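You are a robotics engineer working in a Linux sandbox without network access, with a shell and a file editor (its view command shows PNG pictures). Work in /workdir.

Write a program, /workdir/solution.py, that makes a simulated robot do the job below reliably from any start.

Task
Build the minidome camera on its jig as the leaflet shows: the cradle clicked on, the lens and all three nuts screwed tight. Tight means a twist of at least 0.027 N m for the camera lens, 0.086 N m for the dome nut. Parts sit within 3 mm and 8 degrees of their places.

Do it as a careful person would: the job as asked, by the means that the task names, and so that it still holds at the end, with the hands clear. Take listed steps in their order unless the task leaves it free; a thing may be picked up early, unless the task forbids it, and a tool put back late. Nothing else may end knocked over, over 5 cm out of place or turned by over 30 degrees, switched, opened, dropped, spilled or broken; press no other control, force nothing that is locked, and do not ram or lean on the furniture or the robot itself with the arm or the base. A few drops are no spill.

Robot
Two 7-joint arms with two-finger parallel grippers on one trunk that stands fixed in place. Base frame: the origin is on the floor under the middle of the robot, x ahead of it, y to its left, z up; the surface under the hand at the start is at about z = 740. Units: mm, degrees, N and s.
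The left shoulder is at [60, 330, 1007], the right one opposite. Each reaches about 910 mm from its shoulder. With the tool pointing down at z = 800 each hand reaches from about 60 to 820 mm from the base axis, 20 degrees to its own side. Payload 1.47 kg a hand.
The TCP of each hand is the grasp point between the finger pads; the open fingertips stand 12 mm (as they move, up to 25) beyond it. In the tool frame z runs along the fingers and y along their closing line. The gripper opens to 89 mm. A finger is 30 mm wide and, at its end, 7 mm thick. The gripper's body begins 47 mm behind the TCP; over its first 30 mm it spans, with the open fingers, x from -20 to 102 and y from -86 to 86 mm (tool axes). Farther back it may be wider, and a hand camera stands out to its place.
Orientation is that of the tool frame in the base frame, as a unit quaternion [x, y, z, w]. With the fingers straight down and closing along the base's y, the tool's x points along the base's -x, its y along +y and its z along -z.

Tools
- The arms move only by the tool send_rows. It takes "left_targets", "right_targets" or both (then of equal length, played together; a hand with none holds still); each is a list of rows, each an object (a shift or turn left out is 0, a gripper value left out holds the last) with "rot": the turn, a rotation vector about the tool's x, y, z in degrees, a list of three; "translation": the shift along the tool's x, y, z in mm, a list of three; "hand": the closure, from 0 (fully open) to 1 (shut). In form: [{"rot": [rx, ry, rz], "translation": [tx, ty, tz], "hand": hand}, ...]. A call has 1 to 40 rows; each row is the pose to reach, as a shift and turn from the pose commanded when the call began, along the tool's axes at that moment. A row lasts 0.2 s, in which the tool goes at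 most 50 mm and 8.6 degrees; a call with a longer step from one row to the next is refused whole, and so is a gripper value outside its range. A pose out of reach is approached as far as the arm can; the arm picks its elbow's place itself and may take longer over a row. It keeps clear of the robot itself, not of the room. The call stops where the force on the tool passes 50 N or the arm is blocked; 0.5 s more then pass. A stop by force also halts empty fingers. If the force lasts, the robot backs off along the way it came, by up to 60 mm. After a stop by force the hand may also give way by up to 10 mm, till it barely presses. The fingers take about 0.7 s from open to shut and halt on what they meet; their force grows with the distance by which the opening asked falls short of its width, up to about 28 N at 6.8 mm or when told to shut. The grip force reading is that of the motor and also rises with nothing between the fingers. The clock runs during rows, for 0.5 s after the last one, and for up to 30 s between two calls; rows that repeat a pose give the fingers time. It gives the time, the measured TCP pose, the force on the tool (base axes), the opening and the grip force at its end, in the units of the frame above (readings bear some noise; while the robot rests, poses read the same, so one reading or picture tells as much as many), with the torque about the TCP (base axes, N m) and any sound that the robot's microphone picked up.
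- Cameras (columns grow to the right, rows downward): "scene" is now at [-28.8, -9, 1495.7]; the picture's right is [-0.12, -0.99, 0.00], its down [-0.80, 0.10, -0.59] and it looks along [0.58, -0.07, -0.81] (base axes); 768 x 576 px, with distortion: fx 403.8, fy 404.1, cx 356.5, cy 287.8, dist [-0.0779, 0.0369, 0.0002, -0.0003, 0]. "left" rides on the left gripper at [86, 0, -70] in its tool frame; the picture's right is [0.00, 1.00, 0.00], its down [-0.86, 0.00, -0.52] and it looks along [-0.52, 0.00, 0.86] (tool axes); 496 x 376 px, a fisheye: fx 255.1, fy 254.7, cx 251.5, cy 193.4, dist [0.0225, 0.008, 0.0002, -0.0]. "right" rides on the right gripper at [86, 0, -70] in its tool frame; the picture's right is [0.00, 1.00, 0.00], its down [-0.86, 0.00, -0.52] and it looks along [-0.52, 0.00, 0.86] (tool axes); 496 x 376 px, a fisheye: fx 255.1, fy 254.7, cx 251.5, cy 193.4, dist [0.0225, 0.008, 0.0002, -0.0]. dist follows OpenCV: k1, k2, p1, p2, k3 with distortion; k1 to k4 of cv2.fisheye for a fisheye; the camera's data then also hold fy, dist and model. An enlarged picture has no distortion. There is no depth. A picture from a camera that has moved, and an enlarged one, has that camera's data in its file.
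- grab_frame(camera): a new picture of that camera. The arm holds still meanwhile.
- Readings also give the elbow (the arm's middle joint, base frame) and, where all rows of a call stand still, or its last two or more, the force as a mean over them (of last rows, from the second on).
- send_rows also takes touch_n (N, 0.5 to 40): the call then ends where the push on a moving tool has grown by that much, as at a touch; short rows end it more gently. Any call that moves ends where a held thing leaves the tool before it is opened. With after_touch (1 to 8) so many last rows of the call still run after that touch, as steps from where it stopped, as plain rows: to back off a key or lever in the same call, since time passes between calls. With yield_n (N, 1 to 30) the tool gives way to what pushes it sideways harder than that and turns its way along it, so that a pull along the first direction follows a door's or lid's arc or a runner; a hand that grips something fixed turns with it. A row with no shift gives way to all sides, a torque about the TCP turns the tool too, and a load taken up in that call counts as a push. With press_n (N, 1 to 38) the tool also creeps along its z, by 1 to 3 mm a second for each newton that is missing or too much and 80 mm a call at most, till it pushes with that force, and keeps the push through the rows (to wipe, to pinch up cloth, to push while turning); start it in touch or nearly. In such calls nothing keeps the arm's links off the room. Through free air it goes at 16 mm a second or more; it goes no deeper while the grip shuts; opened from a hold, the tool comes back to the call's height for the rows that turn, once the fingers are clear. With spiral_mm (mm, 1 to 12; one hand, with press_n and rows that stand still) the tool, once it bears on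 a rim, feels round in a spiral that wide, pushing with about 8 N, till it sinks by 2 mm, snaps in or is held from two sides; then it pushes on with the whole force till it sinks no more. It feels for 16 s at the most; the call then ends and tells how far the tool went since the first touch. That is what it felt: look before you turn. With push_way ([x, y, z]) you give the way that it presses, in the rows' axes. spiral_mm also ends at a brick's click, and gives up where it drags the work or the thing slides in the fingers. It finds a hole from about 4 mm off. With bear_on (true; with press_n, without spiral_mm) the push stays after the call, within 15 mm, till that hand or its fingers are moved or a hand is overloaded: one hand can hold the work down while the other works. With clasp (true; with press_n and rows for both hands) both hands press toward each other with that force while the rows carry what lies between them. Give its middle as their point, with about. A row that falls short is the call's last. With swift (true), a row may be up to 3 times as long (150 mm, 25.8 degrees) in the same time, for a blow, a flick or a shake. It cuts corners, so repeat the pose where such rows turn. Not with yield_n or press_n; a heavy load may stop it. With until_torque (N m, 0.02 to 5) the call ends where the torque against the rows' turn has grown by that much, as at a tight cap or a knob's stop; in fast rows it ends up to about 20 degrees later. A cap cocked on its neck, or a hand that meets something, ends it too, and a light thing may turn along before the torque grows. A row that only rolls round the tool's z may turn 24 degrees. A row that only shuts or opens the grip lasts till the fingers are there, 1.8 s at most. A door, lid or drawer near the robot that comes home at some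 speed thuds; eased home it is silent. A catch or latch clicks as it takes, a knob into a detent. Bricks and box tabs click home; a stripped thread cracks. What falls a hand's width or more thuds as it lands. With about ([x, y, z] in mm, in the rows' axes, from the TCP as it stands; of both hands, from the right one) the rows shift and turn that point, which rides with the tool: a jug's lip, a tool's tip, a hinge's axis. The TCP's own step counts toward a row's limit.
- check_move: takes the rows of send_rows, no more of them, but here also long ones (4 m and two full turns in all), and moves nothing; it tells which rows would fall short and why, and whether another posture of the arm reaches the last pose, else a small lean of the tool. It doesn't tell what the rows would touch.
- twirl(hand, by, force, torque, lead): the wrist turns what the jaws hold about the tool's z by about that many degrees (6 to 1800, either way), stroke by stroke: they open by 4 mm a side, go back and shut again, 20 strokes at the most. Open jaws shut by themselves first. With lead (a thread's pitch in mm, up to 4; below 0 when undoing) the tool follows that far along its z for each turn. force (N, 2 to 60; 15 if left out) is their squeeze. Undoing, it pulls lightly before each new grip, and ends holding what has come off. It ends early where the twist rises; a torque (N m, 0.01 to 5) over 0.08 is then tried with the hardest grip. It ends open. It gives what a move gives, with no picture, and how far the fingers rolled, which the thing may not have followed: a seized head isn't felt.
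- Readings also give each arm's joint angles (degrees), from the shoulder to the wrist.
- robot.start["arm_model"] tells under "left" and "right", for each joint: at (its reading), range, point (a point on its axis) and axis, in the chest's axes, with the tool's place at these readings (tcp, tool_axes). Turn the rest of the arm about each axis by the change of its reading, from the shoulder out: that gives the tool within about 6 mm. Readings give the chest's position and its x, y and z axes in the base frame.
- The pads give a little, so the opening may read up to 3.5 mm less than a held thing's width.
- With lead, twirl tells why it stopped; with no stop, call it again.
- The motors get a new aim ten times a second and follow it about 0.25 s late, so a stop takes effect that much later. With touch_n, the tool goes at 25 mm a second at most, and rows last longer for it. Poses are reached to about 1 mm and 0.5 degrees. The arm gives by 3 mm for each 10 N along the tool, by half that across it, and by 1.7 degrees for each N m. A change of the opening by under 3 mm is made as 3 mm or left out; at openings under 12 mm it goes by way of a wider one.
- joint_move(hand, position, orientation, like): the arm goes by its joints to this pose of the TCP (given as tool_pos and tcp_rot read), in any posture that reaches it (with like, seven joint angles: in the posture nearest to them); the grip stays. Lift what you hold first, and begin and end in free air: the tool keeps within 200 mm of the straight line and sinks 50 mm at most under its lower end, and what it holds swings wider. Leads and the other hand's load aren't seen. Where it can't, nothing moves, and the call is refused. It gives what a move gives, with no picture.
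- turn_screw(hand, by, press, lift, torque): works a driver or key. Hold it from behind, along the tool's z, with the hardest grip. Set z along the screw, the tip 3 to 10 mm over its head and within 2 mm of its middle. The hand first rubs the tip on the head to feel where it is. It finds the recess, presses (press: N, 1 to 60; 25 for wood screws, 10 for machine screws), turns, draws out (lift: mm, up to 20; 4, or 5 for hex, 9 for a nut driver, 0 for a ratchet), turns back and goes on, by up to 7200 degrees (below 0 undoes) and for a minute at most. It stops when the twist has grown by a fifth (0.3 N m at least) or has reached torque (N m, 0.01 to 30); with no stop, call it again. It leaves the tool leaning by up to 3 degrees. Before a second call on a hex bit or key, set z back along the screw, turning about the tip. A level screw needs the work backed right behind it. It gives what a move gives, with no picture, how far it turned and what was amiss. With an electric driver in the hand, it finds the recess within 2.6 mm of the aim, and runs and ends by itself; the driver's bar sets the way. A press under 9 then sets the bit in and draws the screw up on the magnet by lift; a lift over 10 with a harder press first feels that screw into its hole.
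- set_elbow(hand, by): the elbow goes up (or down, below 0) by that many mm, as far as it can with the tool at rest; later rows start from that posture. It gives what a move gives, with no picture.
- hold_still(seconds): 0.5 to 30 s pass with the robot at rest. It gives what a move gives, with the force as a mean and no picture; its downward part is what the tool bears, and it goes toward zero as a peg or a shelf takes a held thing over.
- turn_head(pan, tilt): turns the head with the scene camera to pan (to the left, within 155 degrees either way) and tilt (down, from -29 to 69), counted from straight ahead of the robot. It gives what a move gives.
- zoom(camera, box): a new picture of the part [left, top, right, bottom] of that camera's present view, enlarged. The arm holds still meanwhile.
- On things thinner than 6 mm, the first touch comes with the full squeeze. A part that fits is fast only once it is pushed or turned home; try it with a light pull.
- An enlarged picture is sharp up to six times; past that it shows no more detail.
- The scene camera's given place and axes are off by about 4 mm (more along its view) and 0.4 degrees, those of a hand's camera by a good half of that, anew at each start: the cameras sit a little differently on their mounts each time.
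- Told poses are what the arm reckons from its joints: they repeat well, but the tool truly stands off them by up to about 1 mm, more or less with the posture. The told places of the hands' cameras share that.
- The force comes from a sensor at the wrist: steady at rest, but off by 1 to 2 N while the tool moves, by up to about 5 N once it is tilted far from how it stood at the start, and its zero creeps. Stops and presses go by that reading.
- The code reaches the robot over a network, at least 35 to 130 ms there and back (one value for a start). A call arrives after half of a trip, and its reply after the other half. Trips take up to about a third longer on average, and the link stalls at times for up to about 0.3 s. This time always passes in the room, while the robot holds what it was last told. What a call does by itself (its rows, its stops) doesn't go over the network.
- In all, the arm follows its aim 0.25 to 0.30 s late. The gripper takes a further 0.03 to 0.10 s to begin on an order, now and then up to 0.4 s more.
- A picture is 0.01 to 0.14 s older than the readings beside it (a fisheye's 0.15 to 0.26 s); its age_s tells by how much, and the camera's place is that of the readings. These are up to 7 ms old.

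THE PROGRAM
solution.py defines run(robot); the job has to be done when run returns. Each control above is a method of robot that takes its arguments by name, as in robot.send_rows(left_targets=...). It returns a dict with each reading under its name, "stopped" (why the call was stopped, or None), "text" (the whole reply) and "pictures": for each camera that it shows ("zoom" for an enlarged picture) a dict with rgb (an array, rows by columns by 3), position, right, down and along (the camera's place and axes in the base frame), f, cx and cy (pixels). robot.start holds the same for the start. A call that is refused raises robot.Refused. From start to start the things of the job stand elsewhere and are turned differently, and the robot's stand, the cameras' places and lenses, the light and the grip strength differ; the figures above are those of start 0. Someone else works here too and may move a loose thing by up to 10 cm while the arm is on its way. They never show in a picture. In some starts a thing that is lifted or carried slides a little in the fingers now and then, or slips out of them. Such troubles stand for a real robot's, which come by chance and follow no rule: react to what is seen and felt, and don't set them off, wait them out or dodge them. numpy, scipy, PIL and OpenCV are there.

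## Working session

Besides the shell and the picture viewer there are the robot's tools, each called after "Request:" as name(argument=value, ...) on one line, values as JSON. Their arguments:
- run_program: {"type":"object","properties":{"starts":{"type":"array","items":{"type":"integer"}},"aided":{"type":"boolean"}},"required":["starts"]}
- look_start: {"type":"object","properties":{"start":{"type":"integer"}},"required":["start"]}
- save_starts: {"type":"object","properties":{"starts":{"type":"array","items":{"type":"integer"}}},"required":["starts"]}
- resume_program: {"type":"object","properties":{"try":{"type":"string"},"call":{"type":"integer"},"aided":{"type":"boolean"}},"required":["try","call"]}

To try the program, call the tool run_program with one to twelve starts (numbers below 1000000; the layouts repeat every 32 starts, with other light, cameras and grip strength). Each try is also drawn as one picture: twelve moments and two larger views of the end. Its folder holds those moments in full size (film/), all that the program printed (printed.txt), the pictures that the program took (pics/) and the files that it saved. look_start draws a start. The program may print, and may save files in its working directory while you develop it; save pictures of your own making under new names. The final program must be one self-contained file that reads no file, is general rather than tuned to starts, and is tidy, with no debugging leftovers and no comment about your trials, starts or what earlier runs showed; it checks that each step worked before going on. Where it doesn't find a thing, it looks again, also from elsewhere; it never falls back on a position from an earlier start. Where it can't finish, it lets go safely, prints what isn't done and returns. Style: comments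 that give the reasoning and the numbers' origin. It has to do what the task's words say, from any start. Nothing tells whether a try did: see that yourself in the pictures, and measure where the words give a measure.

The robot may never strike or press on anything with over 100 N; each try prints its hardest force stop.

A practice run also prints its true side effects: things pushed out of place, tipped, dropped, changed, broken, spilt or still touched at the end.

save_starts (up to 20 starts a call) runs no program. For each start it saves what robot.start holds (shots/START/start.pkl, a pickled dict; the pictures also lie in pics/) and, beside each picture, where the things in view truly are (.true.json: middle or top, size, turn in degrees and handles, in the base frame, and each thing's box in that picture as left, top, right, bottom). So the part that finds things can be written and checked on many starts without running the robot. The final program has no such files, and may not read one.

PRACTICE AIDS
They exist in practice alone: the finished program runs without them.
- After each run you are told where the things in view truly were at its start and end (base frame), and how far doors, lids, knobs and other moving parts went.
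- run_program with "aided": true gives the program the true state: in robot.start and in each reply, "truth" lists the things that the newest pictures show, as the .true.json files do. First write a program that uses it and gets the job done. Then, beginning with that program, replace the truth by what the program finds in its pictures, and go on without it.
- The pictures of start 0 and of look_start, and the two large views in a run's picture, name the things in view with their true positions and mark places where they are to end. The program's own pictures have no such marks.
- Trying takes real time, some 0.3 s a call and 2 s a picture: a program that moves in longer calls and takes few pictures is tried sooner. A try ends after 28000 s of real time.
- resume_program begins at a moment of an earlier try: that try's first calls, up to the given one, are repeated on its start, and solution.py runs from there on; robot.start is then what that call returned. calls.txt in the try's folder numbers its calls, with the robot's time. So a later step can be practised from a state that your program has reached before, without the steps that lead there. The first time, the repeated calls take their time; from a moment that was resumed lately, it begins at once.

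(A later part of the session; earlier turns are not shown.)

```bash
cd /workdir; for s in 41 43; do echo "#### $s"; grep -v -E "^ +[0-9]+ +[0-9]+s " runs/044_start$s/log.txt | awk '/DROP sealing/{f=1} f' | cut -c1-260 | grep -v -E "sight|lowered|plan " | tail -32; done
```

```text
#### 41
      see 115 board loose ok [638.45 239.65 740.  ] moved [ 0.01  0.41  0.   -0.05] | L 0.92 z-0.3 F 0.89 z-0.3 l0.4 | 0.4s
   DROP camera board at [-2.  6. 41.]
Trouble: dropped on purpose
   stock cover(722,-195) ir(610,-359) nut(617,-275) nut(771,-74) nut(587,-197) cradle(565,285) block(572,183) hood(800,-295) lens(682,-286) MISSING wall -482
      see 136 board loose ok ASKEW 11.4 [645.74 -31.18 766.52] moved [-1.73  1.83 14.52  3.01] | L 0.40 z+9.8 F 0.86 z+14.5 l11.4 | 0.5s
      see 139 board loose ok ASKEW 10.6 [645.34 -29.04 766.49] moved [-0.4   2.14 -0.03  0.49] | L 0.88 z-0.8 F 0.85 z-0.0 l0.8 | 0.5s
      see 141 board loose ok ASKEW 11.7 [645.48 -29.23 767.81] moved [ 0.14 -0.19  1.32 -0.58] | L 0.85 z+1.3 F 0.89 z+1.3 l1.3 | 0.5s
      see 156 board loose ok [477.11  54.3  740.  ] moved [-2.89 -5.7   0.   -0.18] | L 0.95 z-1.1 F 0.82 z+0.4 l2.1 | 0.4s
      see 158 board loose ok [476.79  54.57 740.  ] moved [-0.31  0.27  0.    0.07] | L 0.93 z-0.7 F 0.93 z-0.3 l0.4 | 0.4s
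      see 163 board held ok [647.24 -39.62 784.9 ] moved [-0.11 -0.23  0.   -0.19] | L 0.78 z-0.8 F 0.78 z-1.1 l0.7 | 0.4s
      see 168 board set ok [647.58 -39.25 764.  ] moved [ 0.39  0.26  0.   -0.1 ] | L 0.85 z-1.3 F 0.84 z-0.1 l1.2 | 0.5s
== mount cradle after call 169 t 288 real 363
      see 173 cradle loose ok [566.44 288.84 740.  ] moved [ 1.08  3.71  0.   -0.45] | L 0.91 z+0.4 F 0.91 z+0.5 l0.1 | 0.3s
      see 175 cradle loose ok [566.42 289.4  740.  ] moved [-0.02  0.56  0.    0.04] | L 0.85 z+0.8 F 0.86 z+0.8 l0.2 | 0.3s
   DROP sensor cradle at [-4.  6. 45.]
Trouble: dropped on purpose
   stock cover(722,-195) ir(610,-359) nut(617,-275) nut(771,-74) nut(587,-197) block(572,183) hood(801,-295) lens(682,-286) MISSING wall -482
      blots 195 [[656.0, -21.0, 761.0], [592.0, -185.0, 761.0]]
      see 196 cradle loose MISSING ASKEW 0.2 [655.64 -21.36 752.  ] moved [0. 0. 0. 0.] | L 0.35 z-2.8 F 0.36 z-0.7 l2.1 S 0.14 z+4.7 l9.8 S 0.18 z+15.5 l68.0 S 0.10 z+26.7 l172.8 S 0.12 z+3.3 l18.8 S 0.20 z+9.4 l31.6 S 0.18 z+13.9 l3.3 S 0.26 z+26.2 l74.1 S 0
      see 197 cradle loose MISSING ASKEW 0.2 [ 592.05 -185.3   752.  ] moved [0. 0. 0. 0.] | L 0.21 z-3.9 F 0.20 z-6.0 l0.7 S 0.12 z-14.6 l0.6 S 0.38 z+34.8 l90.0 S 0.19 z+16.6 l179.3 S 0.11 z-11.2 l10.5 S 0.26 z+21.6 l60.5 | 13.2s
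      see 198 cradle loose MISSING ASKEW 0.2 [645.99 -32.67 752.  ] moved [0. 0. 0. 0.] | L 0.35 z+3.3 F 0.38 z-0.0 l3.3 S 0.15 z+2.7 l6.6 S 0.25 z+18.6 l84.1 S 0.21 z+16.3 l178.7 S 0.02 z-5.6 l28.4 S 0.25 z+12.0 l67.6 S 0.26 z+26.7 l4.2 S 0.42 z+26.2 l74.4 S 
      blots 201 [[655.0, -20.0, 762.0], [594.0, -191.0, 762.0]]
      see 202 cradle loose MISSING ASKEW 0.0 [655.08 -20.21 752.  ] moved [0. 0. 0. 0.] | L 0.40 z-2.2 F 0.38 z-2.4 l1.0 S 0.09 z+2.3 l4.9 S 0.21 z+17.7 l79.1 S 0.08 z+16.3 l178.4 S 0.13 z+6.1 l20.1 S 0.18 z+5.7 l28.4 S 0.19 z+11.4 l9.0 S 0.21 z+39.0 l89.7 S 0
      see 203 cradle loose MISSING ASKEW 0.0 [ 594.09 -190.78  752.  ] moved [0. 0. 0. 0.] | L 0.18 z-0.7 F 0.19 z+0.9 l1.4 S 0.11 z-13.5 l2.1 S 0.38 z+40.8 l90.2 S 0.18 z+4.1 l178.0 S 0.11 z-11.9 l4.7 S 0.27 z+18.8 l63.0 | 12.3s
      see 204 cradle loose MISSING ASKEW 0.0 [649.55 -39.07 752.  ] moved [0. 0. 0. 0.] | L 0.36 z+4.8 F 0.38 z+7.1 l6.0 S 0.20 z+4.1 l7.7 S 0.35 z+23.0 l93.3 S 0.17 z+26.8 l174.2 S 0.20 z+2.8 l18.7 S 0.27 z+23.4 l61.1 S 0.25 z+25.9 l3.1 S 0.50 z+34.4 l81.7 S 
Trouble: the sensor cradle is nowhere to be seen
   stock cover(722,-195) ir(610,-359) nut(617,-275) nut(771,-74) nut(587,-197) block(572,183) hood(800,-295) lens(682,-286) MISSING wall -482
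      blots 240 []
      see 241 cradle loose MISSING ASKEW 0.2 [645.99 -32.67 752.  ] moved [0. 0. 0. 0.] | L 0.38 z-2.6 F 0.43 z-1.2 l5.6 S 0.10 z+5.0 l4.8 S 0.46 z+22.6 l56.9 S 0.16 z+30.8 l178.4 S 0.17 z+6.6 l24.3 S 0.33 z+26.7 l58.5 S 0.26 z+29.7 l3.9 S 0.44 z+31.6 l82.6 S 
      blots 244 []
      see 245 cradle loose MISSING ASKEW 0.0 [649.55 -39.07 752.  ] moved [0. 0. 0. 0.] | L 0.29 z+4.2 F 0.27 z+3.5 l7.2 S 0.07 z+3.7 l7.4 S 0.44 z+21.7 l55.1 S 0.24 z+27.6 l174.1 S 0.19 z+11.0 l26.0 S 0.31 z+27.7 l60.1 S 0.27 z+38.7 l4.1 S 0.40 z+37.8 l88.4 S
END t 552 real 956
#### 43
   DROP sealing ring at [19. 41. 45.]
Trouble: dropped on purpose
   stock cover(750,-222) board(363,341) ir(502,10) nut(523,-216) nut(444,-6) nut(591,-166) cradle(660,95) block(644,305) hood(570,-303) lens(796,-24) MISSING wall -482
      blots 77 [[670.0, 1.0, 754.0]]
      see 78 ring loose ok ASKEW 13.1 [669.28   1.61 761.3 ] moved [-0.31  0.27  9.3   0.  ] | L 0.46 z+8.0 F 0.50 z+7.1 l3.1 S 0.83 z+9.6 l13.2 | 1.3s
      see 81 ring loose ok ASKEW 13.7 [670.18   2.51 761.69] moved [0.89 0.9  0.4  0.18] | L 0.68 z+0.1 F 0.69 z+0.1 l1.0 S 0.55 z-17.6 l10.9 S 0.12 z+32.7 l63.3 S 0.54 z-14.7 l168.2 S 0.71 z+0.1 l0.9 S 0.62 z-1.0 l46.9 S 0.47 z+1.4 l9.5 S 0.14 z+64.4 l76.6 S 
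      see 83 ring loose ok ASKEW 13.5 [670.36   2.59 761.6 ] moved [ 0.18  0.08 -0.09 -0.03] | L 0.82 z-0.1 F 0.81 z-0.0 l0.2 | 0.2s
      see 98 ring loose ok [499.16 120.57 740.  ] moved [-0.84  0.57  0.    0.  ] | L 0.84 z+0.2 F 0.83 z+0.2 l0.2 | 0.3s
      see 100 ring loose ok [499.54 121.37 740.  ] moved [0.38 0.8  0.   0.  ] | L 0.73 z+0.2 F 0.75 z+0.1 l0.4 | 0.2s
Trouble: stopped in row 6 (right hand): the held thing left the tool; the commanded pose is now the measured one
   stock cover(750,-222) ring(520,87) board(363,341) ir(502,10) nut(523,-216) nut(444,-6) nut(591,-166) cradle(660,95) block(644,305) hood(570,-303) lens(796,-24)  wall -482
      see 120 ring loose ok [531.06  88.81 740.  ] moved [ 10.64   1.35 -12.     0.  ] | L 0.31 z-0.3 F 0.43 z+0.6 l5.1 S 0.84 z-12.1 l0.1 | 1.2s
      see 122 ring loose ok [530.93  88.54 740.  ] moved [-0.13 -0.27  0.    0.  ] | L 0.83 z+0.4 F 0.82 z+0.4 l0.2 | 0.2s
      see 127 ring held ok [648.42 -39.52 781.44] moved [ 0.23 -0.51  0.    0.  ] | L 0.84 z+0.2 F 0.89 z+0.4 l0.7 | 0.1s
      see 132 ring set ok [648.55 -39.12 764.  ] moved [0.36 0.35 0.   0.  ] | L 0.77 z+0.2 F 0.77 z+0.1 l0.1 | 0.2s
== mount board after call 133 t 223 real 289
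      see 137 board loose ok [363.61 342.18 740.  ] moved [ 0.45  0.99  0.   -0.5 ] | L 0.87 z-1.7 F 0.91 z-0.0 l1.1 | 0.4s
      see 139 board loose ok [363.49 341.82 740.  ] moved [-0.12 -0.36  0.    0.23] | L 0.89 z-1.0 F 0.87 z-0.4 l0.6 | 0.4s
   DROP camera board at [-35.  44.  45.]
Trouble: dropped on purpose
   stock cover(750,-222) ir(502,10) nut(444,-6) nut(523,-216) nut(591,-166) cradle(660,95) block(644,305) hood(570,-303) lens(796,-24) MISSING wall -482
      see 160 board loose MISSING ASKEW 0.1 [615.29   4.68 752.  ] moved [0. 0. 0. 0.] | L 0.21 z-4.3 F 0.19 z-5.0 l1.5 S 0.43 z+10.3 l16.1 S 0.34 z+17.2 l74.1 S 0.57 z+2.6 l171.3 S 0.14 z+12.2 l18.4 S 0.43 z+8.3 l30.8 S 0.34 z+20.1 l3.7 S 0.44 z+47.1 l74.8 S 
      see 165 board loose MISSING ASKEW 0.0 [650.23 -38.9  752.  ] moved [0. 0. 0. 0.] | L 0.16 z+0.8 F 0.13 z-5.2 l5.7 S 0.02 z-2.3 l0.9 S 0.35 z+25.6 l90.7 S 0.34 z+17.0 l172.3 S 0.24 z+16.4 l12.3 S 0.21 z+9.4 l65.1 S 0.29 z+39.3 l1.6 S 0.34 z+50.7 l89.7 S 0
Trouble: the camera board is nowhere to be seen
   stock cover(750,-222) ir(502,10) nut(523,-216) nut(444,-6) nut(591,-166) cradle(660,95) block(644,305) hood(570,-303) lens(796,-24) MISSING wall -482
      see 202 board loose MISSING ASKEW 0.1 [615.29   4.68 752.  ] moved [0. 0. 0. 0.] | L 0.24 z+1.7 F 0.20 z+3.4 l8.6 S 0.52 z+8.3 l19.4 S 0.40 z+8.1 l92.5 S 0.60 z-4.5 l178.4 S 0.18 z-2.4 l14.9 S 0.29 z+22.4 l26.9 S 0.39 z+10.9 l7.4 S 0.34 z+30.6 l92.4 S 0.
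      see 207 board loose MISSING ASKEW 0.0 [650.23 -38.9  752.  ] moved [0. 0. 0. 0.] | L 0.44 z-1.2 F 0.34 z-1.8 l1.5 S 0.05 z-4.1 l2.6 S 0.35 z+15.2 l72.9 S 0.21 z+15.7 l172.0 S 0.15 z+10.7 l4.1 S 0.32 z+9.4 l57.6 S 0.29 z+24.0 l7.3 S 0.50 z+33.5 l73.4 S 0.
END t 412 real 932
```

```bash
cd /workdir; wc -l src/*
```

```text
    87 src/10_geom.py
   141 src/20_solid.py
   138 src/30_parts.py
   208 src/40_view.py
   157 src/45_survey.py
   124 src/50_arm.py
   143 src/60_drive.py
   239 src/70_plan.py
   290 src/75_bench.py
    65 src/78_strokes.py
   521 src/80_job.py
  2113 total
```

```bash
cd /workdir; cat src/80_job*
```

```text
# ---------------------------------------------------------------- the job

PARKED = {'right': shift(350, -305, 1180), 'left': shift(350, 330, 1180)}      # high, out of the head's view
TILTS = (0, 8, -8, 16, -16, 24, -24, 32, -32)       # a hand that leans reaches 4 mm farther for each degree
WHIMS = (0, 90, -90, 45, 140, -140, -45, 0)         # each new try at a step prefers another turn of the hand


class Job:
    def __init__(self, robot):
        self.robot, self.troubles = robot, (Trouble, robot.Refused)
        self.right, self.left = self.arms = Arm(robot, 'right'), Arm(robot, 'left')
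        # The wall is not seen yet. It can be no nearer than the right arm reaches now, or when it hangs plain.
        links = self.right.chain.link_balls(self.right.joints)
        self.bench = Bench(min((links[:, 1] - links[:, 3]).min() - 1, self.right.chain.shoulder[1] - 150))
        self.correction = np.eye(4)       # from where the head's camera sees things to where they are
        self.stale = False                # things may have moved since the head last looked
        self.current = None               # the loose part being dealt with
        self.whim = self.pan = 0

    # ------------------------------------------------------------ getting about

    def travel(self, arm, joints):
        route = self.bench.space().route(arm.chain, arm.joints, joints, arm.opening)
        if route is None:
            raise Trouble(f'no free way for the {arm.side} arm')
        arm.parked = False
        for posture in route:
            arm.jump(posture)

    def park(self, *arms):
        for arm in arms:
            if not arm.parked:
                self.travel(arm, arm.posture(PARKED[arm.side] @ turn(z=-90) @ DOWN))
                arm.parked = True

    def visit(self, arm, joints):
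        self.park(*[other for other in self.arms if other is not arm])
        self.travel(arm, joints)

    def withdraw(self, arm):
        """Straight up, until the fingertips are above the finished camera (84 mm)."""
        if arm.aim[2, 3] < TABLE + 124:
            arm.go(raised(arm.aim, TABLE + 125 - arm.aim[2, 3]), rest=0)

    def nearest(self, place):
        return sorted(self.arms, key=lambda arm: norm(arm.chain.shoulder - place))

    def overlook(self, place, back):
        """Brings a hand to where its camera sees a place well. Returns its arm, or None if neither gets there."""
        space = self.bench.space()
        ways = sorted((180, 90, -90), key=lambda way: abs(wrapped(way - 180 - self.whim)))
        for lean, arm, way in itertools.product((0, 20, 40), self.nearest(place), ways):
            tool = upright(place, bearing(arm.chain.shoulder, place)) @ turn(y=-lean) @ turn(z=way) @ DOWN
            for joints in space.postures(arm.chain, tool @ shift(z=-back), FULLY_OPEN):
                self.visit(arm, joints)
                arm.grip(FULLY_OPEN)
                return arm
        return None

    # ------------------------------------------------------------ getting ready

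    def overview(self):
        """Enlarged pictures of the whole bench from the head."""
        self.park(self.left, self.right)
        self.robot.turn_head(pan=self.pan, tilt=50)
        whole = View(self.robot.grab_frame(camera='scene')['pictures']['scene'])
        windows = [whole.window(np.array([x, y, TABLE]), radius)
                   for x, radius in ((430, 185), (760, 200)) for y in (-480, -170, 140, 400)]
        views = [View(self.robot.zoom(camera='scene', box=window)['pictures']['zoom']) for window in windows]
        for view in views:
            view.pose = self.correction @ view.pose
        return views

    def find_jig(self):
        """The head's camera is off by up to 2 cm on the bench; the hand's camera tells by how much, at the jig."""
        bench, arm = self.bench, self.right
        self.pan = -8 + self.whim / 10
        views = self.overview()
        survey = Survey(views)
        seen, support = survey.jig()
        if support < PRESENT:
            raise Trouble('the jig is not to be seen')
        bench.wall = survey.wall(seen)
        over = shift(seen[0, 3] - 110, seen[1, 3] + 30, TABLE + 200) @ turn(z=-30 - abs(self.whim) / 5) @ DOWN
        self.visit(arm, arm.posture(over))
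        arm.calibrate()
        bench.jig, _, support = sight(arm.look(seen[:3, 3], 125), JIG, seen, 30, arm.hand_solids(), turns=(0,))
        if support < PRESENT:
            raise Trouble("the hand's camera does not make out the jig")
        self.correction = bench.jig @ inverse(seen)
        for view in views:
            view.pose = self.correction @ view.pose
        bench.take_stock(views)
        self.stale = False

    def feel_bench(self, arm):
        """Touches the bench near the jig: the heights that an arm reckons are off by up to a millimetre."""
        aim = self.bench.jig[:2, 3] + [-abs(self.whim), self.whim]
        spot = min(self.bench.free_spots(arm, 20), key=lambda spot: norm(spot - aim))
        opening = 20.0
        on_bench = upright([*spot, TABLE + tip_depth(opening)], 180) @ DOWN
        self.visit(arm, arm.posture(raised(on_bench, BACK_OFF)))
        if not arm.calibrate():
            raise Trouble(f'the {arm.side} camera does not make out the fingers')
        arm.go(raised(on_bench, 25), opening, rest=0)
        arm.feel(raised(on_bench, 5), 3, mm=5)
        arm.feel(raised(on_bench, -4), 3)
        error = on_bench[2, 3] - arm.tool[2, 3]
        if abs(error) > 3:
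            raise Trouble(f'the bench was felt {error:.1f} mm from where it should be')
        arm.level, arm.aim = arm.level + error, raised(arm.aim, error)
        self.withdraw(arm)

    # ------------------------------------------------------------ finding parts

    def examine(self, arm, thing, distance, loose=False):
        """Looks at a thing with the hand's camera. Returns whether it is within distance of its believed place."""
        bench = self.bench
        view = arm.look(thing.middle(), thing.kind.radius + distance + 10)
        more = (bench.rests(thing), stencil_of(view, thing.kind, bench.alike(thing))) if loose else ()
        return thing.observe(view, distance, arm.hand_solids() + bench.blockers(thing.middle(), thing), *more)

    def peer(self, doubtful):
        """Looks from close by for a part that may be about, first where its colour shows. Returns it, or None."""
        bench, kind, place = self.bench, doubtful.kind, doubtful.middle()
        bench.loose = [other for other in bench.loose if other.sure or other.kind is not kind]
        arm = self.overlook(doubtful.pose[:3, 3], BACK_OFF + 30)
        if arm is None:
            return None
        stencil = stencil_of(arm.look(place, 85), kind, bench.alike(doubtful))
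        guesses = [(Thing(kind, shift(*blot - place) @ doubtful.pose, False, doubtful.level), 6 + kind.radius / 2)
                   for blot in (blots(stencil, kind, place)[:3] if stencil else [])]
        for thing, distance in [*guesses, (doubtful, 40)]:
            if self.examine(arm, thing, distance, loose=True):
                thing.sure = True
                bench.loose = [thing] + [other for other in bench.loose
                                         if norm(other.middle() - thing.middle()) > (10 if other.sure else 20)]
                bench.map_fixtures()
                return thing
        return None

    def whereabouts(self, kind):
        """Where a part may be: where one was lost, where the head saw it, and what only the hands' cameras see."""
        bench = self.bench
        yield from bench.in_the_way()
        seen = [thing for thing in bench.loose if thing.kind is kind and thing.sure]
        if kind in bench.leads and len(seen) < ORDER[len(bench.built):].count(kind):
            yield Thing(kind, bench.leads[kind], sure=False, level=False)      # a lost nut may be in the others' way
        yield from seen
        yield from bench.hints(kind, bench.survey)
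        yield Thing(kind, bench.jig, sure=False, level=False)
        for place in itertools.product((450, 750), (-300, 0, 300), (TABLE,)):
            arm = self.overlook(np.array(place), 220)
            if arm:
                yield from bench.hints(kind, Survey([arm.look(np.array(place), 220)]))

    def find(self, kind):
        """The part to deal with next: one that is in the way on the jig, or else one of this kind."""
        if self.stale or not any(thing.kind is kind and thing.sure for thing in self.bench.loose):
            self.bench.take_stock(self.overview())
            self.stale = False
        for thing in self.whereabouts(kind):
            thing = thing if thing.sure else self.peer(thing)
            if thing:
                return thing
        raise Trouble(f'the {kind.name} is nowhere to be seen')

    # ------------------------------------------------------------ taking and carrying

    def plan_to_seat(self, thing):
        kind, seat, space = thing.kind, self.bench.seat_of(thing.kind), self.bench.space(thing)
        goals = [seat @ turn(z=yaw) for yaw in range(0, 360, kind.period or 15)]
        # The fingers pass between the studs with the sealing ring, and stay beside the dome with a nut.
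        every = {SEAL: 60, NUT: 180}.get(kind)

        def suits(tool):
            return every is None or abs(wrapped(yaw_of(inverse(seat) @ tool @ DOWN), every)) < 8

        if not kind.period:
            thing.pose = thing.pose @ turn(z=yaw_of(seat) - yaw_of(thing.pose))
        for tilt, arm in itertools.product(TILTS[:{SEAL: 9, NUT: 7}.get(kind, 3)], self.arms):
            plan = best_plan(arm, space, thing, grasps(kind, tilt), goals, kind.guide + HOVER, self.whim, suits)
            if plan:
                return plan
        return None

    def errands(self, thing):
        """Pairs of holds and goals that put a part on a free spot, where the right hand can take it straight down."""
        kind, back = thing.kind, inverse(thing.pose)
        spots = [shift(*spot, TABLE) for spot in self.bench.free_spots(self.right, kind.radius, thing)
                 if norm(spot - thing.middle()[:2]) > 30]
        tilts = (*TILTS, 40, -40, 50, -50)
        if lean_of(thing.pose) < 45:
            goals = [spot @ turn(z=yaw_of(thing.pose) + yaw) for spot in spots for yaw in (0, 60, -60)]
            yield from ((holds(kind, tilt), goals) for tilt in tilts for holds in (grasps, makeshifts))
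            return

        def laid(footing, roll):
            pose = turn(y=-roll) @ inverse(footing) @ thing.pose
            pose = raised(pose, -carry(pose, kind.points)[:, 2].min())
            return [spot @ turn(z=heading) @ pose for spot in spots for heading in (0, 45, -45)]

        for footing in footings(thing):
            yield [back @ footing @ righting(thing)], laid(footing, min(lean_of(thing.pose), 70))
        # Where it cannot be righted, it is first carried as it lies to where a hand that leans away still reaches it.
        spots = [spot for spot in spots if norm(spot[:2, 3] - self.right.chain.shoulder[:2]) < 570]
        for tilt, footing in itertools.product(tilts, footings(thing)):
            tip = max(thing.middle()[2] - footing[2, 3] - 5, 1)
            yield [back @ footing @ hold for hold in pinches(kind, tip, SIDES, tilt)], laid(footing, 0)

    def plan_to_bench(self, thing):
        for lenience in (0.0, FINGER_MARGIN + 0.5):
            space = self.bench.space(thing, lenience)
            for holds, goals in self.errands(thing):
                for arm in self.nearest(thing.pose[:3, 3]):
                    plan = best_plan(arm, space, thing, holds, goals, 10.0, self.whim)
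                    if plan:
                        return plan
        self.bench.barred.clear()
        raise Trouble(f'no way to take the {thing.kind.name}')

    def take(self, thing, plan):
        """Looks twice on the way down, and grips. Returns False if what it sees calls for another plan."""
        arm, kind, bench = plan.arm, thing.kind, self.bench
        clear = kind.height - kind.tip      # that far back, the fingertips are above the part
        planned, level = thing.pose, thing.level
        self.visit(arm, plan.joints)
        arm.grip(gape(kind, plan.hold))
        for distance, back in ((16, clear + 8), (5, clear + 3)):
            if not self.examine(arm, thing, distance, loose=True):
                raise Trouble(f'the {kind.name} is not where it was')
            space, at_part = bench.space(thing, plan.lenience + 1), thing.pose @ plan.hold
            if (thing.level != level or lean_of(inverse(planned) @ thing.pose) > 8 or bench.is_home(thing)
                    or space.finger_slack(at_part, gape(kind, plan.hold)) < 0
                    or not space.allows(arm.chain, arm.joints, errand(space, thing, plan.hold, plan.goal, plan.hover))):
                self.withdraw(arm)
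                bench.map_fixtures()
                return False
            arm.go(at_part @ shift(z=-back), rest=2 if distance > 5 else 0)
        arm.feel(at_part, 6, mm=4)
        if norm(gap(arm.tool, at_part)[:3]) > (1.5 if level else 3.5):
            bench.barred.append(at_part)
            raise Trouble(f'the fingers met something at the {kind.name}')
        if not level:       # then its height is less sure: close up to it, and feel down as far as its foot
            arm.grip(grips(kind, plan.hold)[0])
            arm.feel(at_part @ shift(z=kind.tip), 3)
        for _ in range(5):      # on the soft hood the fingers may stop a millimetre or two off what is asked
            arm.grip(*grips(kind, plan.hold))
            if kind is not HOOD or 0.3 < kind.span(plan.hold) - arm.opening < 2:
                break
        arm.load, thing.held = thing, inverse(arm.tool) @ thing.pose
        thing.held[1, 3] = inverse(plan.hold)[1, 3]      # the fingers have drawn it to their middle
        return True

    def move(self, arm, poses, **options):
        """Leads the load through poses."""
        thing = arm.load
        try:
            if arm.holds():
                arm.follow([pose @ inverse(thing.held) for pose in poses], **options)
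        finally:
            thing.pose = arm.tool @ thing.held
        if not arm.holds():
            raise Trouble(f'the fingers, at {arm.opening:.1f} mm, do not hold the {thing.kind.name}')

    def unhook(self, arm):
        """Slides the load clear of the jig's pegs. Where it sticks, a steady pull makes it creep; the grip bears 25 N."""
        thing = arm.load
        (way, distance), start = self.bench.way_out(thing), thing.pose[:2, 3]
        for _ in range(45):
            if (thing.pose[:2, 3] - start) @ way >= distance:
                break
            pull = shift(*3 * way, -1) if norm(arm.force) < 25 else shift()      # downward, or the fingers ride up
            self.move(arm, [pull @ arm.aim @ thing.held], rest=4)

    def bring(self, arm, end):
        thing = arm.load
        self.move(arm, carrying(self.bench.space(thing), thing, inverse(thing.held), end), rest=2)

    def lower(self, arm, goal, height):
        """Feels the load down to a height above its goal. Returns the height that it got to."""
        thing = arm.load
        arm.feel(raised(goal, height) @ inverse(thing.held))
        thing.pose = arm.tool @ thing.held
        return thing.pose[2, 3] - goal[2, 3]

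    def let_go(self, arm, thing):
        arm.grip(gape(thing.kind, inverse(thing.held)))
        arm.load = thing.held = None
        arm.go(raised(arm.aim, thing.kind.height - thing.kind.tip + 15), mm=15, rest=2)

    def set_down(self, arm):
        """Puts the load down at its haven."""
        thing = arm.load
        self.bring(arm, raised(thing.haven, 10))
        self.lower(arm, thing.haven, -3)
        thing.pose = thing.haven
        thing.sure = thing.level = lean_of(thing.haven) < 1      # let go at a slant, it will still tip or roll
        self.let_go(arm, thing)
        self.withdraw(arm)

    # ------------------------------------------------------------ putting parts together

    def align(self, arm, goal):
        """Sees the load and what takes it in one picture. Returns the goal anew."""
        thing, bench = arm.load, self.bench
        kind, hand = thing.kind, arm.hand_solids()
        view = arm.look(goal[:3, 3] + [0, 0, kind.guide + HOVER / 2 + kind.height / 3], kind.radius + 24)
        thing.pose, thing.level = arm.tool @ thing.held, True
        if not thing.observe(view, 5, hand) or lean_of(thing.pose) > 10:
            raise Trouble(f'the {kind.name} is not in the fingers as it was taken')
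        thing.held = inverse(arm.tool) @ thing.pose
        before = bench.seat_of(kind)
        under = None if kind is BASE else bench.under(kind)
        if under is None:
            pose, _, support = sight(view, JIG, bench.jig, 4, hand + bench.blockers(thing.middle()))
            bench.jig = pose if support > PRESENT else bench.jig
        else:
            solids, blockers = ((CLOSED, thing.solids()) if kind is NUT
                                else (under.kind.solids, bench.blockers(under.middle(), under)))
            pose, _, support = sight(view, solids, under.pose, 4, hand + blockers, (0,) if under.kind.period else None)
            under.pose = pose if support > PRESENT else under.pose
        return bench.seat_of(kind) @ inverse(before) @ goal

    def insert(self, arm, goal):
        """Feels the load down into its seat. If it stands on the rim, it looks again, and then tries round about."""
        thing = arm.load
        kind = thing.kind
        stop = max(kind.drop, kind.proud) + (1.0 if kind is LENS else 2.0)      # the lens has but 2 mm of lead-in
        around = [*polar(1.0, np.arange(0, 360, 90)).T, *polar(2.0, np.arange(0, 360, 60)).T]
        for number, offset in enumerate([(0, 0), (0, 0), *around]):
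            if number < 2:
                goal = self.align(arm, goal)
            aim = shift(*offset) @ goal
            self.move(arm, between(arm.aim @ thing.held, raised(aim, kind.guide + 3), mm=4))
            height = self.lower(arm, aim, kind.drop or -2)
            if kind is NUT and height < kind.proud - 3.5:
                raise Trouble('the dome nut meets no thread, as if it were upside down')
            if height < stop:
                break
            self.move(arm, between(thing.pose, raised(aim, kind.guide + (3 if number else HOVER)), mm=5), rest=2)
        else:
            raise Trouble(f'the {kind.name} does not go in')
        arm.load = None       # from here on it stays where it is, whatever happens
        if kind.thread:
            arm.go(raised(arm.aim @ thing.held, -0.5) @ turn(z=-FIRST_TURN) @ inverse(thing.held))
        self.let_go(arm, thing)
        thing.pose, thing.level = raised(aim, kind.proud), True
        if not self.examine(arm, thing, 4):
            raise Trouble(f'the {kind.name} is not where it was put')
        self.withdraw(arm)

    def mount(self, kind):
        """Puts a part in its place. One that is out of reach for that, askew or in the way goes to the bench first."""
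        for _ in range(10):
            thing = self.current = self.find(kind)
            if self.bench.is_home(thing):
                self.bench.build_in(thing)
                self.current = None
                return thing
            to_seat = thing.kind is kind and thing.level and self.plan_to_seat(thing)
            plan = to_seat or self.plan_to_bench(thing)
            if not self.take(thing, plan):
                continue
            thing.haven = thing.pose if to_seat else plan.goal
            if to_seat:
                self.bring(plan.arm, raised(plan.goal, plan.hover))
                self.insert(plan.arm, plan.goal)
            else:
                self.unhook(plan.arm)
                self.set_down(plan.arm)
        raise Trouble(f'the {kind.name} does not get to its place')

    def stand_by(self, thing, home, holds, opening, swings):
        """Brings the fingers just above a built-in part and sights it. holds gives the hand's poses for a tilt."""
        space = self.bench.space(thing)
        for tilt, arm, swing in itertools.product(TILTS[:7], self.arms, swings):
            stance = best_stance(arm, space, home, holds(tilt), opening, swing, self.whim)
            if stance:
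                self.visit(arm, stance.joints)
                arm.go(raised(home @ stance.hold, 24), opening, rest=2)
                self.inspect(arm, thing)
                home[:2, 3] = thing.pose[:2, 3]
                return stance
        raise Trouble(f'no way to get at the {thing.kind.name}')

    def inspect(self, arm, thing):
        """Sights a built-in part. Returns whether it is as high as it should be, and level."""
        believed = thing.pose.copy()
        there = self.examine(arm, thing, 4)
        believed[:2, 3], as_believed = thing.pose[:2, 3], thing.level
        thing.pose, thing.level = believed, True
        if not there:
            raise Trouble(f'the {thing.kind.name} is not in its place')
        return as_believed

    def home_of(self, thing):
        return raised(thing.pose, self.bench.jig[2, 3] + thing.kind.seat - thing.pose[2, 3])

    def click(self, cradle):
        """Presses the cradle's rim with the fingertips; in the grip it would slide before it snaps, at about 22 N."""
        opening, home = 21.3, self.home_of(cradle)      # that opening puts the middle of each fingertip on the rim
        stance = self.stand_by(cradle, home, lambda tilt: [pinch(opening, CRADLE.height, way, tilt) for way in SIDES],
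                               opening, swings=(0,))
        arm, on_rim = stance.arm, home @ stance.hold
        arm.go(raised(on_rim, 7), rest=0)
        arm.feel(raised(on_rim, -2), 3, mm=2)
        press = {'push_way': (-on_rim[2, :3]).round(3).tolist()}
        for force in (26, 35):
            arm.follow([arm.aim], rest=9, press_n=force, yield_n=2, **press)
            snapped = 'snap' in arm.heard
            if snapped:
                break
        for force in (14, 2):      # eased off, as the wrist would otherwise spring sideways
            with contextlib.suppress(Trouble):      # fingers that come off the rim may report a lost load
                arm.follow([arm.aim], rest=6, press_n=force, yield_n=1, **press)
        proud = arm.tool[2, 3] - on_rim[2, 3]
        self.withdraw(arm)
        if not snapped and proud > CRADLE.proud / 2:
            raise Trouble('the sensor cradle has not clicked on')
        cradle.pose = home

    def screw(self, thing, tight):
        """Runs a lens or nut down and, if asked, tightens it."""
        kind, home = thing.kind, self.home_of(thing)

        def holds(tilt):
            if kind is LENS:
                return grasps(kind, tilt)
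            # Set 4 mm outward, the turning fingers keep clear of the dome.
            return [shift(4) @ pinch(kind.width, kind.tip, way, tilt) for way in (0, 180)]

        stance = self.stand_by(thing, home, holds, kind.width + AJAR, kind.thread.swings)
        arm, strokes = stance.arm, Strokes(stance, thing, home)
        arm.feel(strokes.tool(0), 6, mm=4)
        if norm(gap(arm.tool, strokes.tool(0))[:3]) > 1.5:
            raise Trouble(f'the fingers met something at the {kind.name}')
        # The count is spent first: strokes that are cut short must not be made twice.
        blind, thing.free_turn, thing.pose = thing.free_turn, 0, raised(home, 0.3)
        strokes.run_down(blind)
        if tight:
            strokes.tighten()
        arm.play(strokes.arc(0, strokes.ajar, step=25.1), swift=True)
        arm.go(raised(arm.aim, 24), rest=2)
        if tight and not self.inspect(arm, thing):
            raise Trouble(f'the {kind.name} is tight but not home')
        self.withdraw(arm)

    # ------------------------------------------------------------ the whole of it

    def recover(self):
        """Frees the hands: a load goes back to where it can lie, and the fingers open and rise."""
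        self.stale = True
        thing, self.current = self.current, None
        if thing:
            fall = 0 if thing.held is None else max(thing.pose[2, 3] - TABLE - JIG_HEIGHT, 0)
            self.bench.leads[thing.kind] = raised(thing.pose, -fall)
        for arm in self.arms:
            if arm.holds():
                self.set_down(arm)
            elif not arm.parked:
                self.release(arm)

    def release(self, arm):
        arm.grip(min(arm.opening + AJAR, FULLY_OPEN))
        arm.load = None
        self.withdraw(arm)

    def persist(self, step, *details):
        """Carries out a step, and after any trouble frees the hands and begins it anew."""
        for number, whim in enumerate(WHIMS * 2):
            self.whim = whim
            try:
                if number:
                    self.recover()
                return step(*details)
            except self.troubles as trouble:
                print('Trouble:', trouble)
        raise Trouble('no further way to try')

    def build(self, to_do):
        """Follows the leaflet, striking each step off the list when it is done."""
        self.persist(self.find_jig)
        for arm in self.arms:
            self.persist(self.feel_bench, arm)
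        for kind in ORDER:
            thing = self.persist(self.mount, kind)
            if kind is CRADLE:
                self.persist(self.click, thing)
            if kind.thread:
                # A nut tightened alone would lever the cover up, so all three are only run down at first.
                self.persist(self.screw, thing, kind is LENS)
            to_do.pop(0)
        # Each nut presses the cover down and so eases the others; a round takes up about a tenth of the one before.
        for nut in self.bench.built[-3:] * 3:
            self.persist(self.screw, nut, True)
        to_do.pop(0)

    def leave(self):
        """Takes the hands away; what one still holds is put down, at its haven or else straight below."""
        with contextlib.suppress(*self.troubles):
            self.recover()
        for arm in self.arms:
            with contextlib.suppress(*self.troubles):
                if arm.holds():
                    arm.feel(raised(arm.aim, TABLE - arm.aim[2, 3]), mm=4)
                    self.release(arm)
            with contextlib.suppress(*self.troubles):
                self.park(arm)


def run(robot):
    job = Job(robot)
    to_do = [f'the {kind.name}' for kind in ORDER] + ['tightening the nuts']
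    try:
        job.build(to_do)
    except Trouble as trouble:
        print('Stopped:', trouble)
    finally:
        job.leave()
        print('Not done: ' + ', '.join(to_do) if to_do else 'The camera is built.')
```

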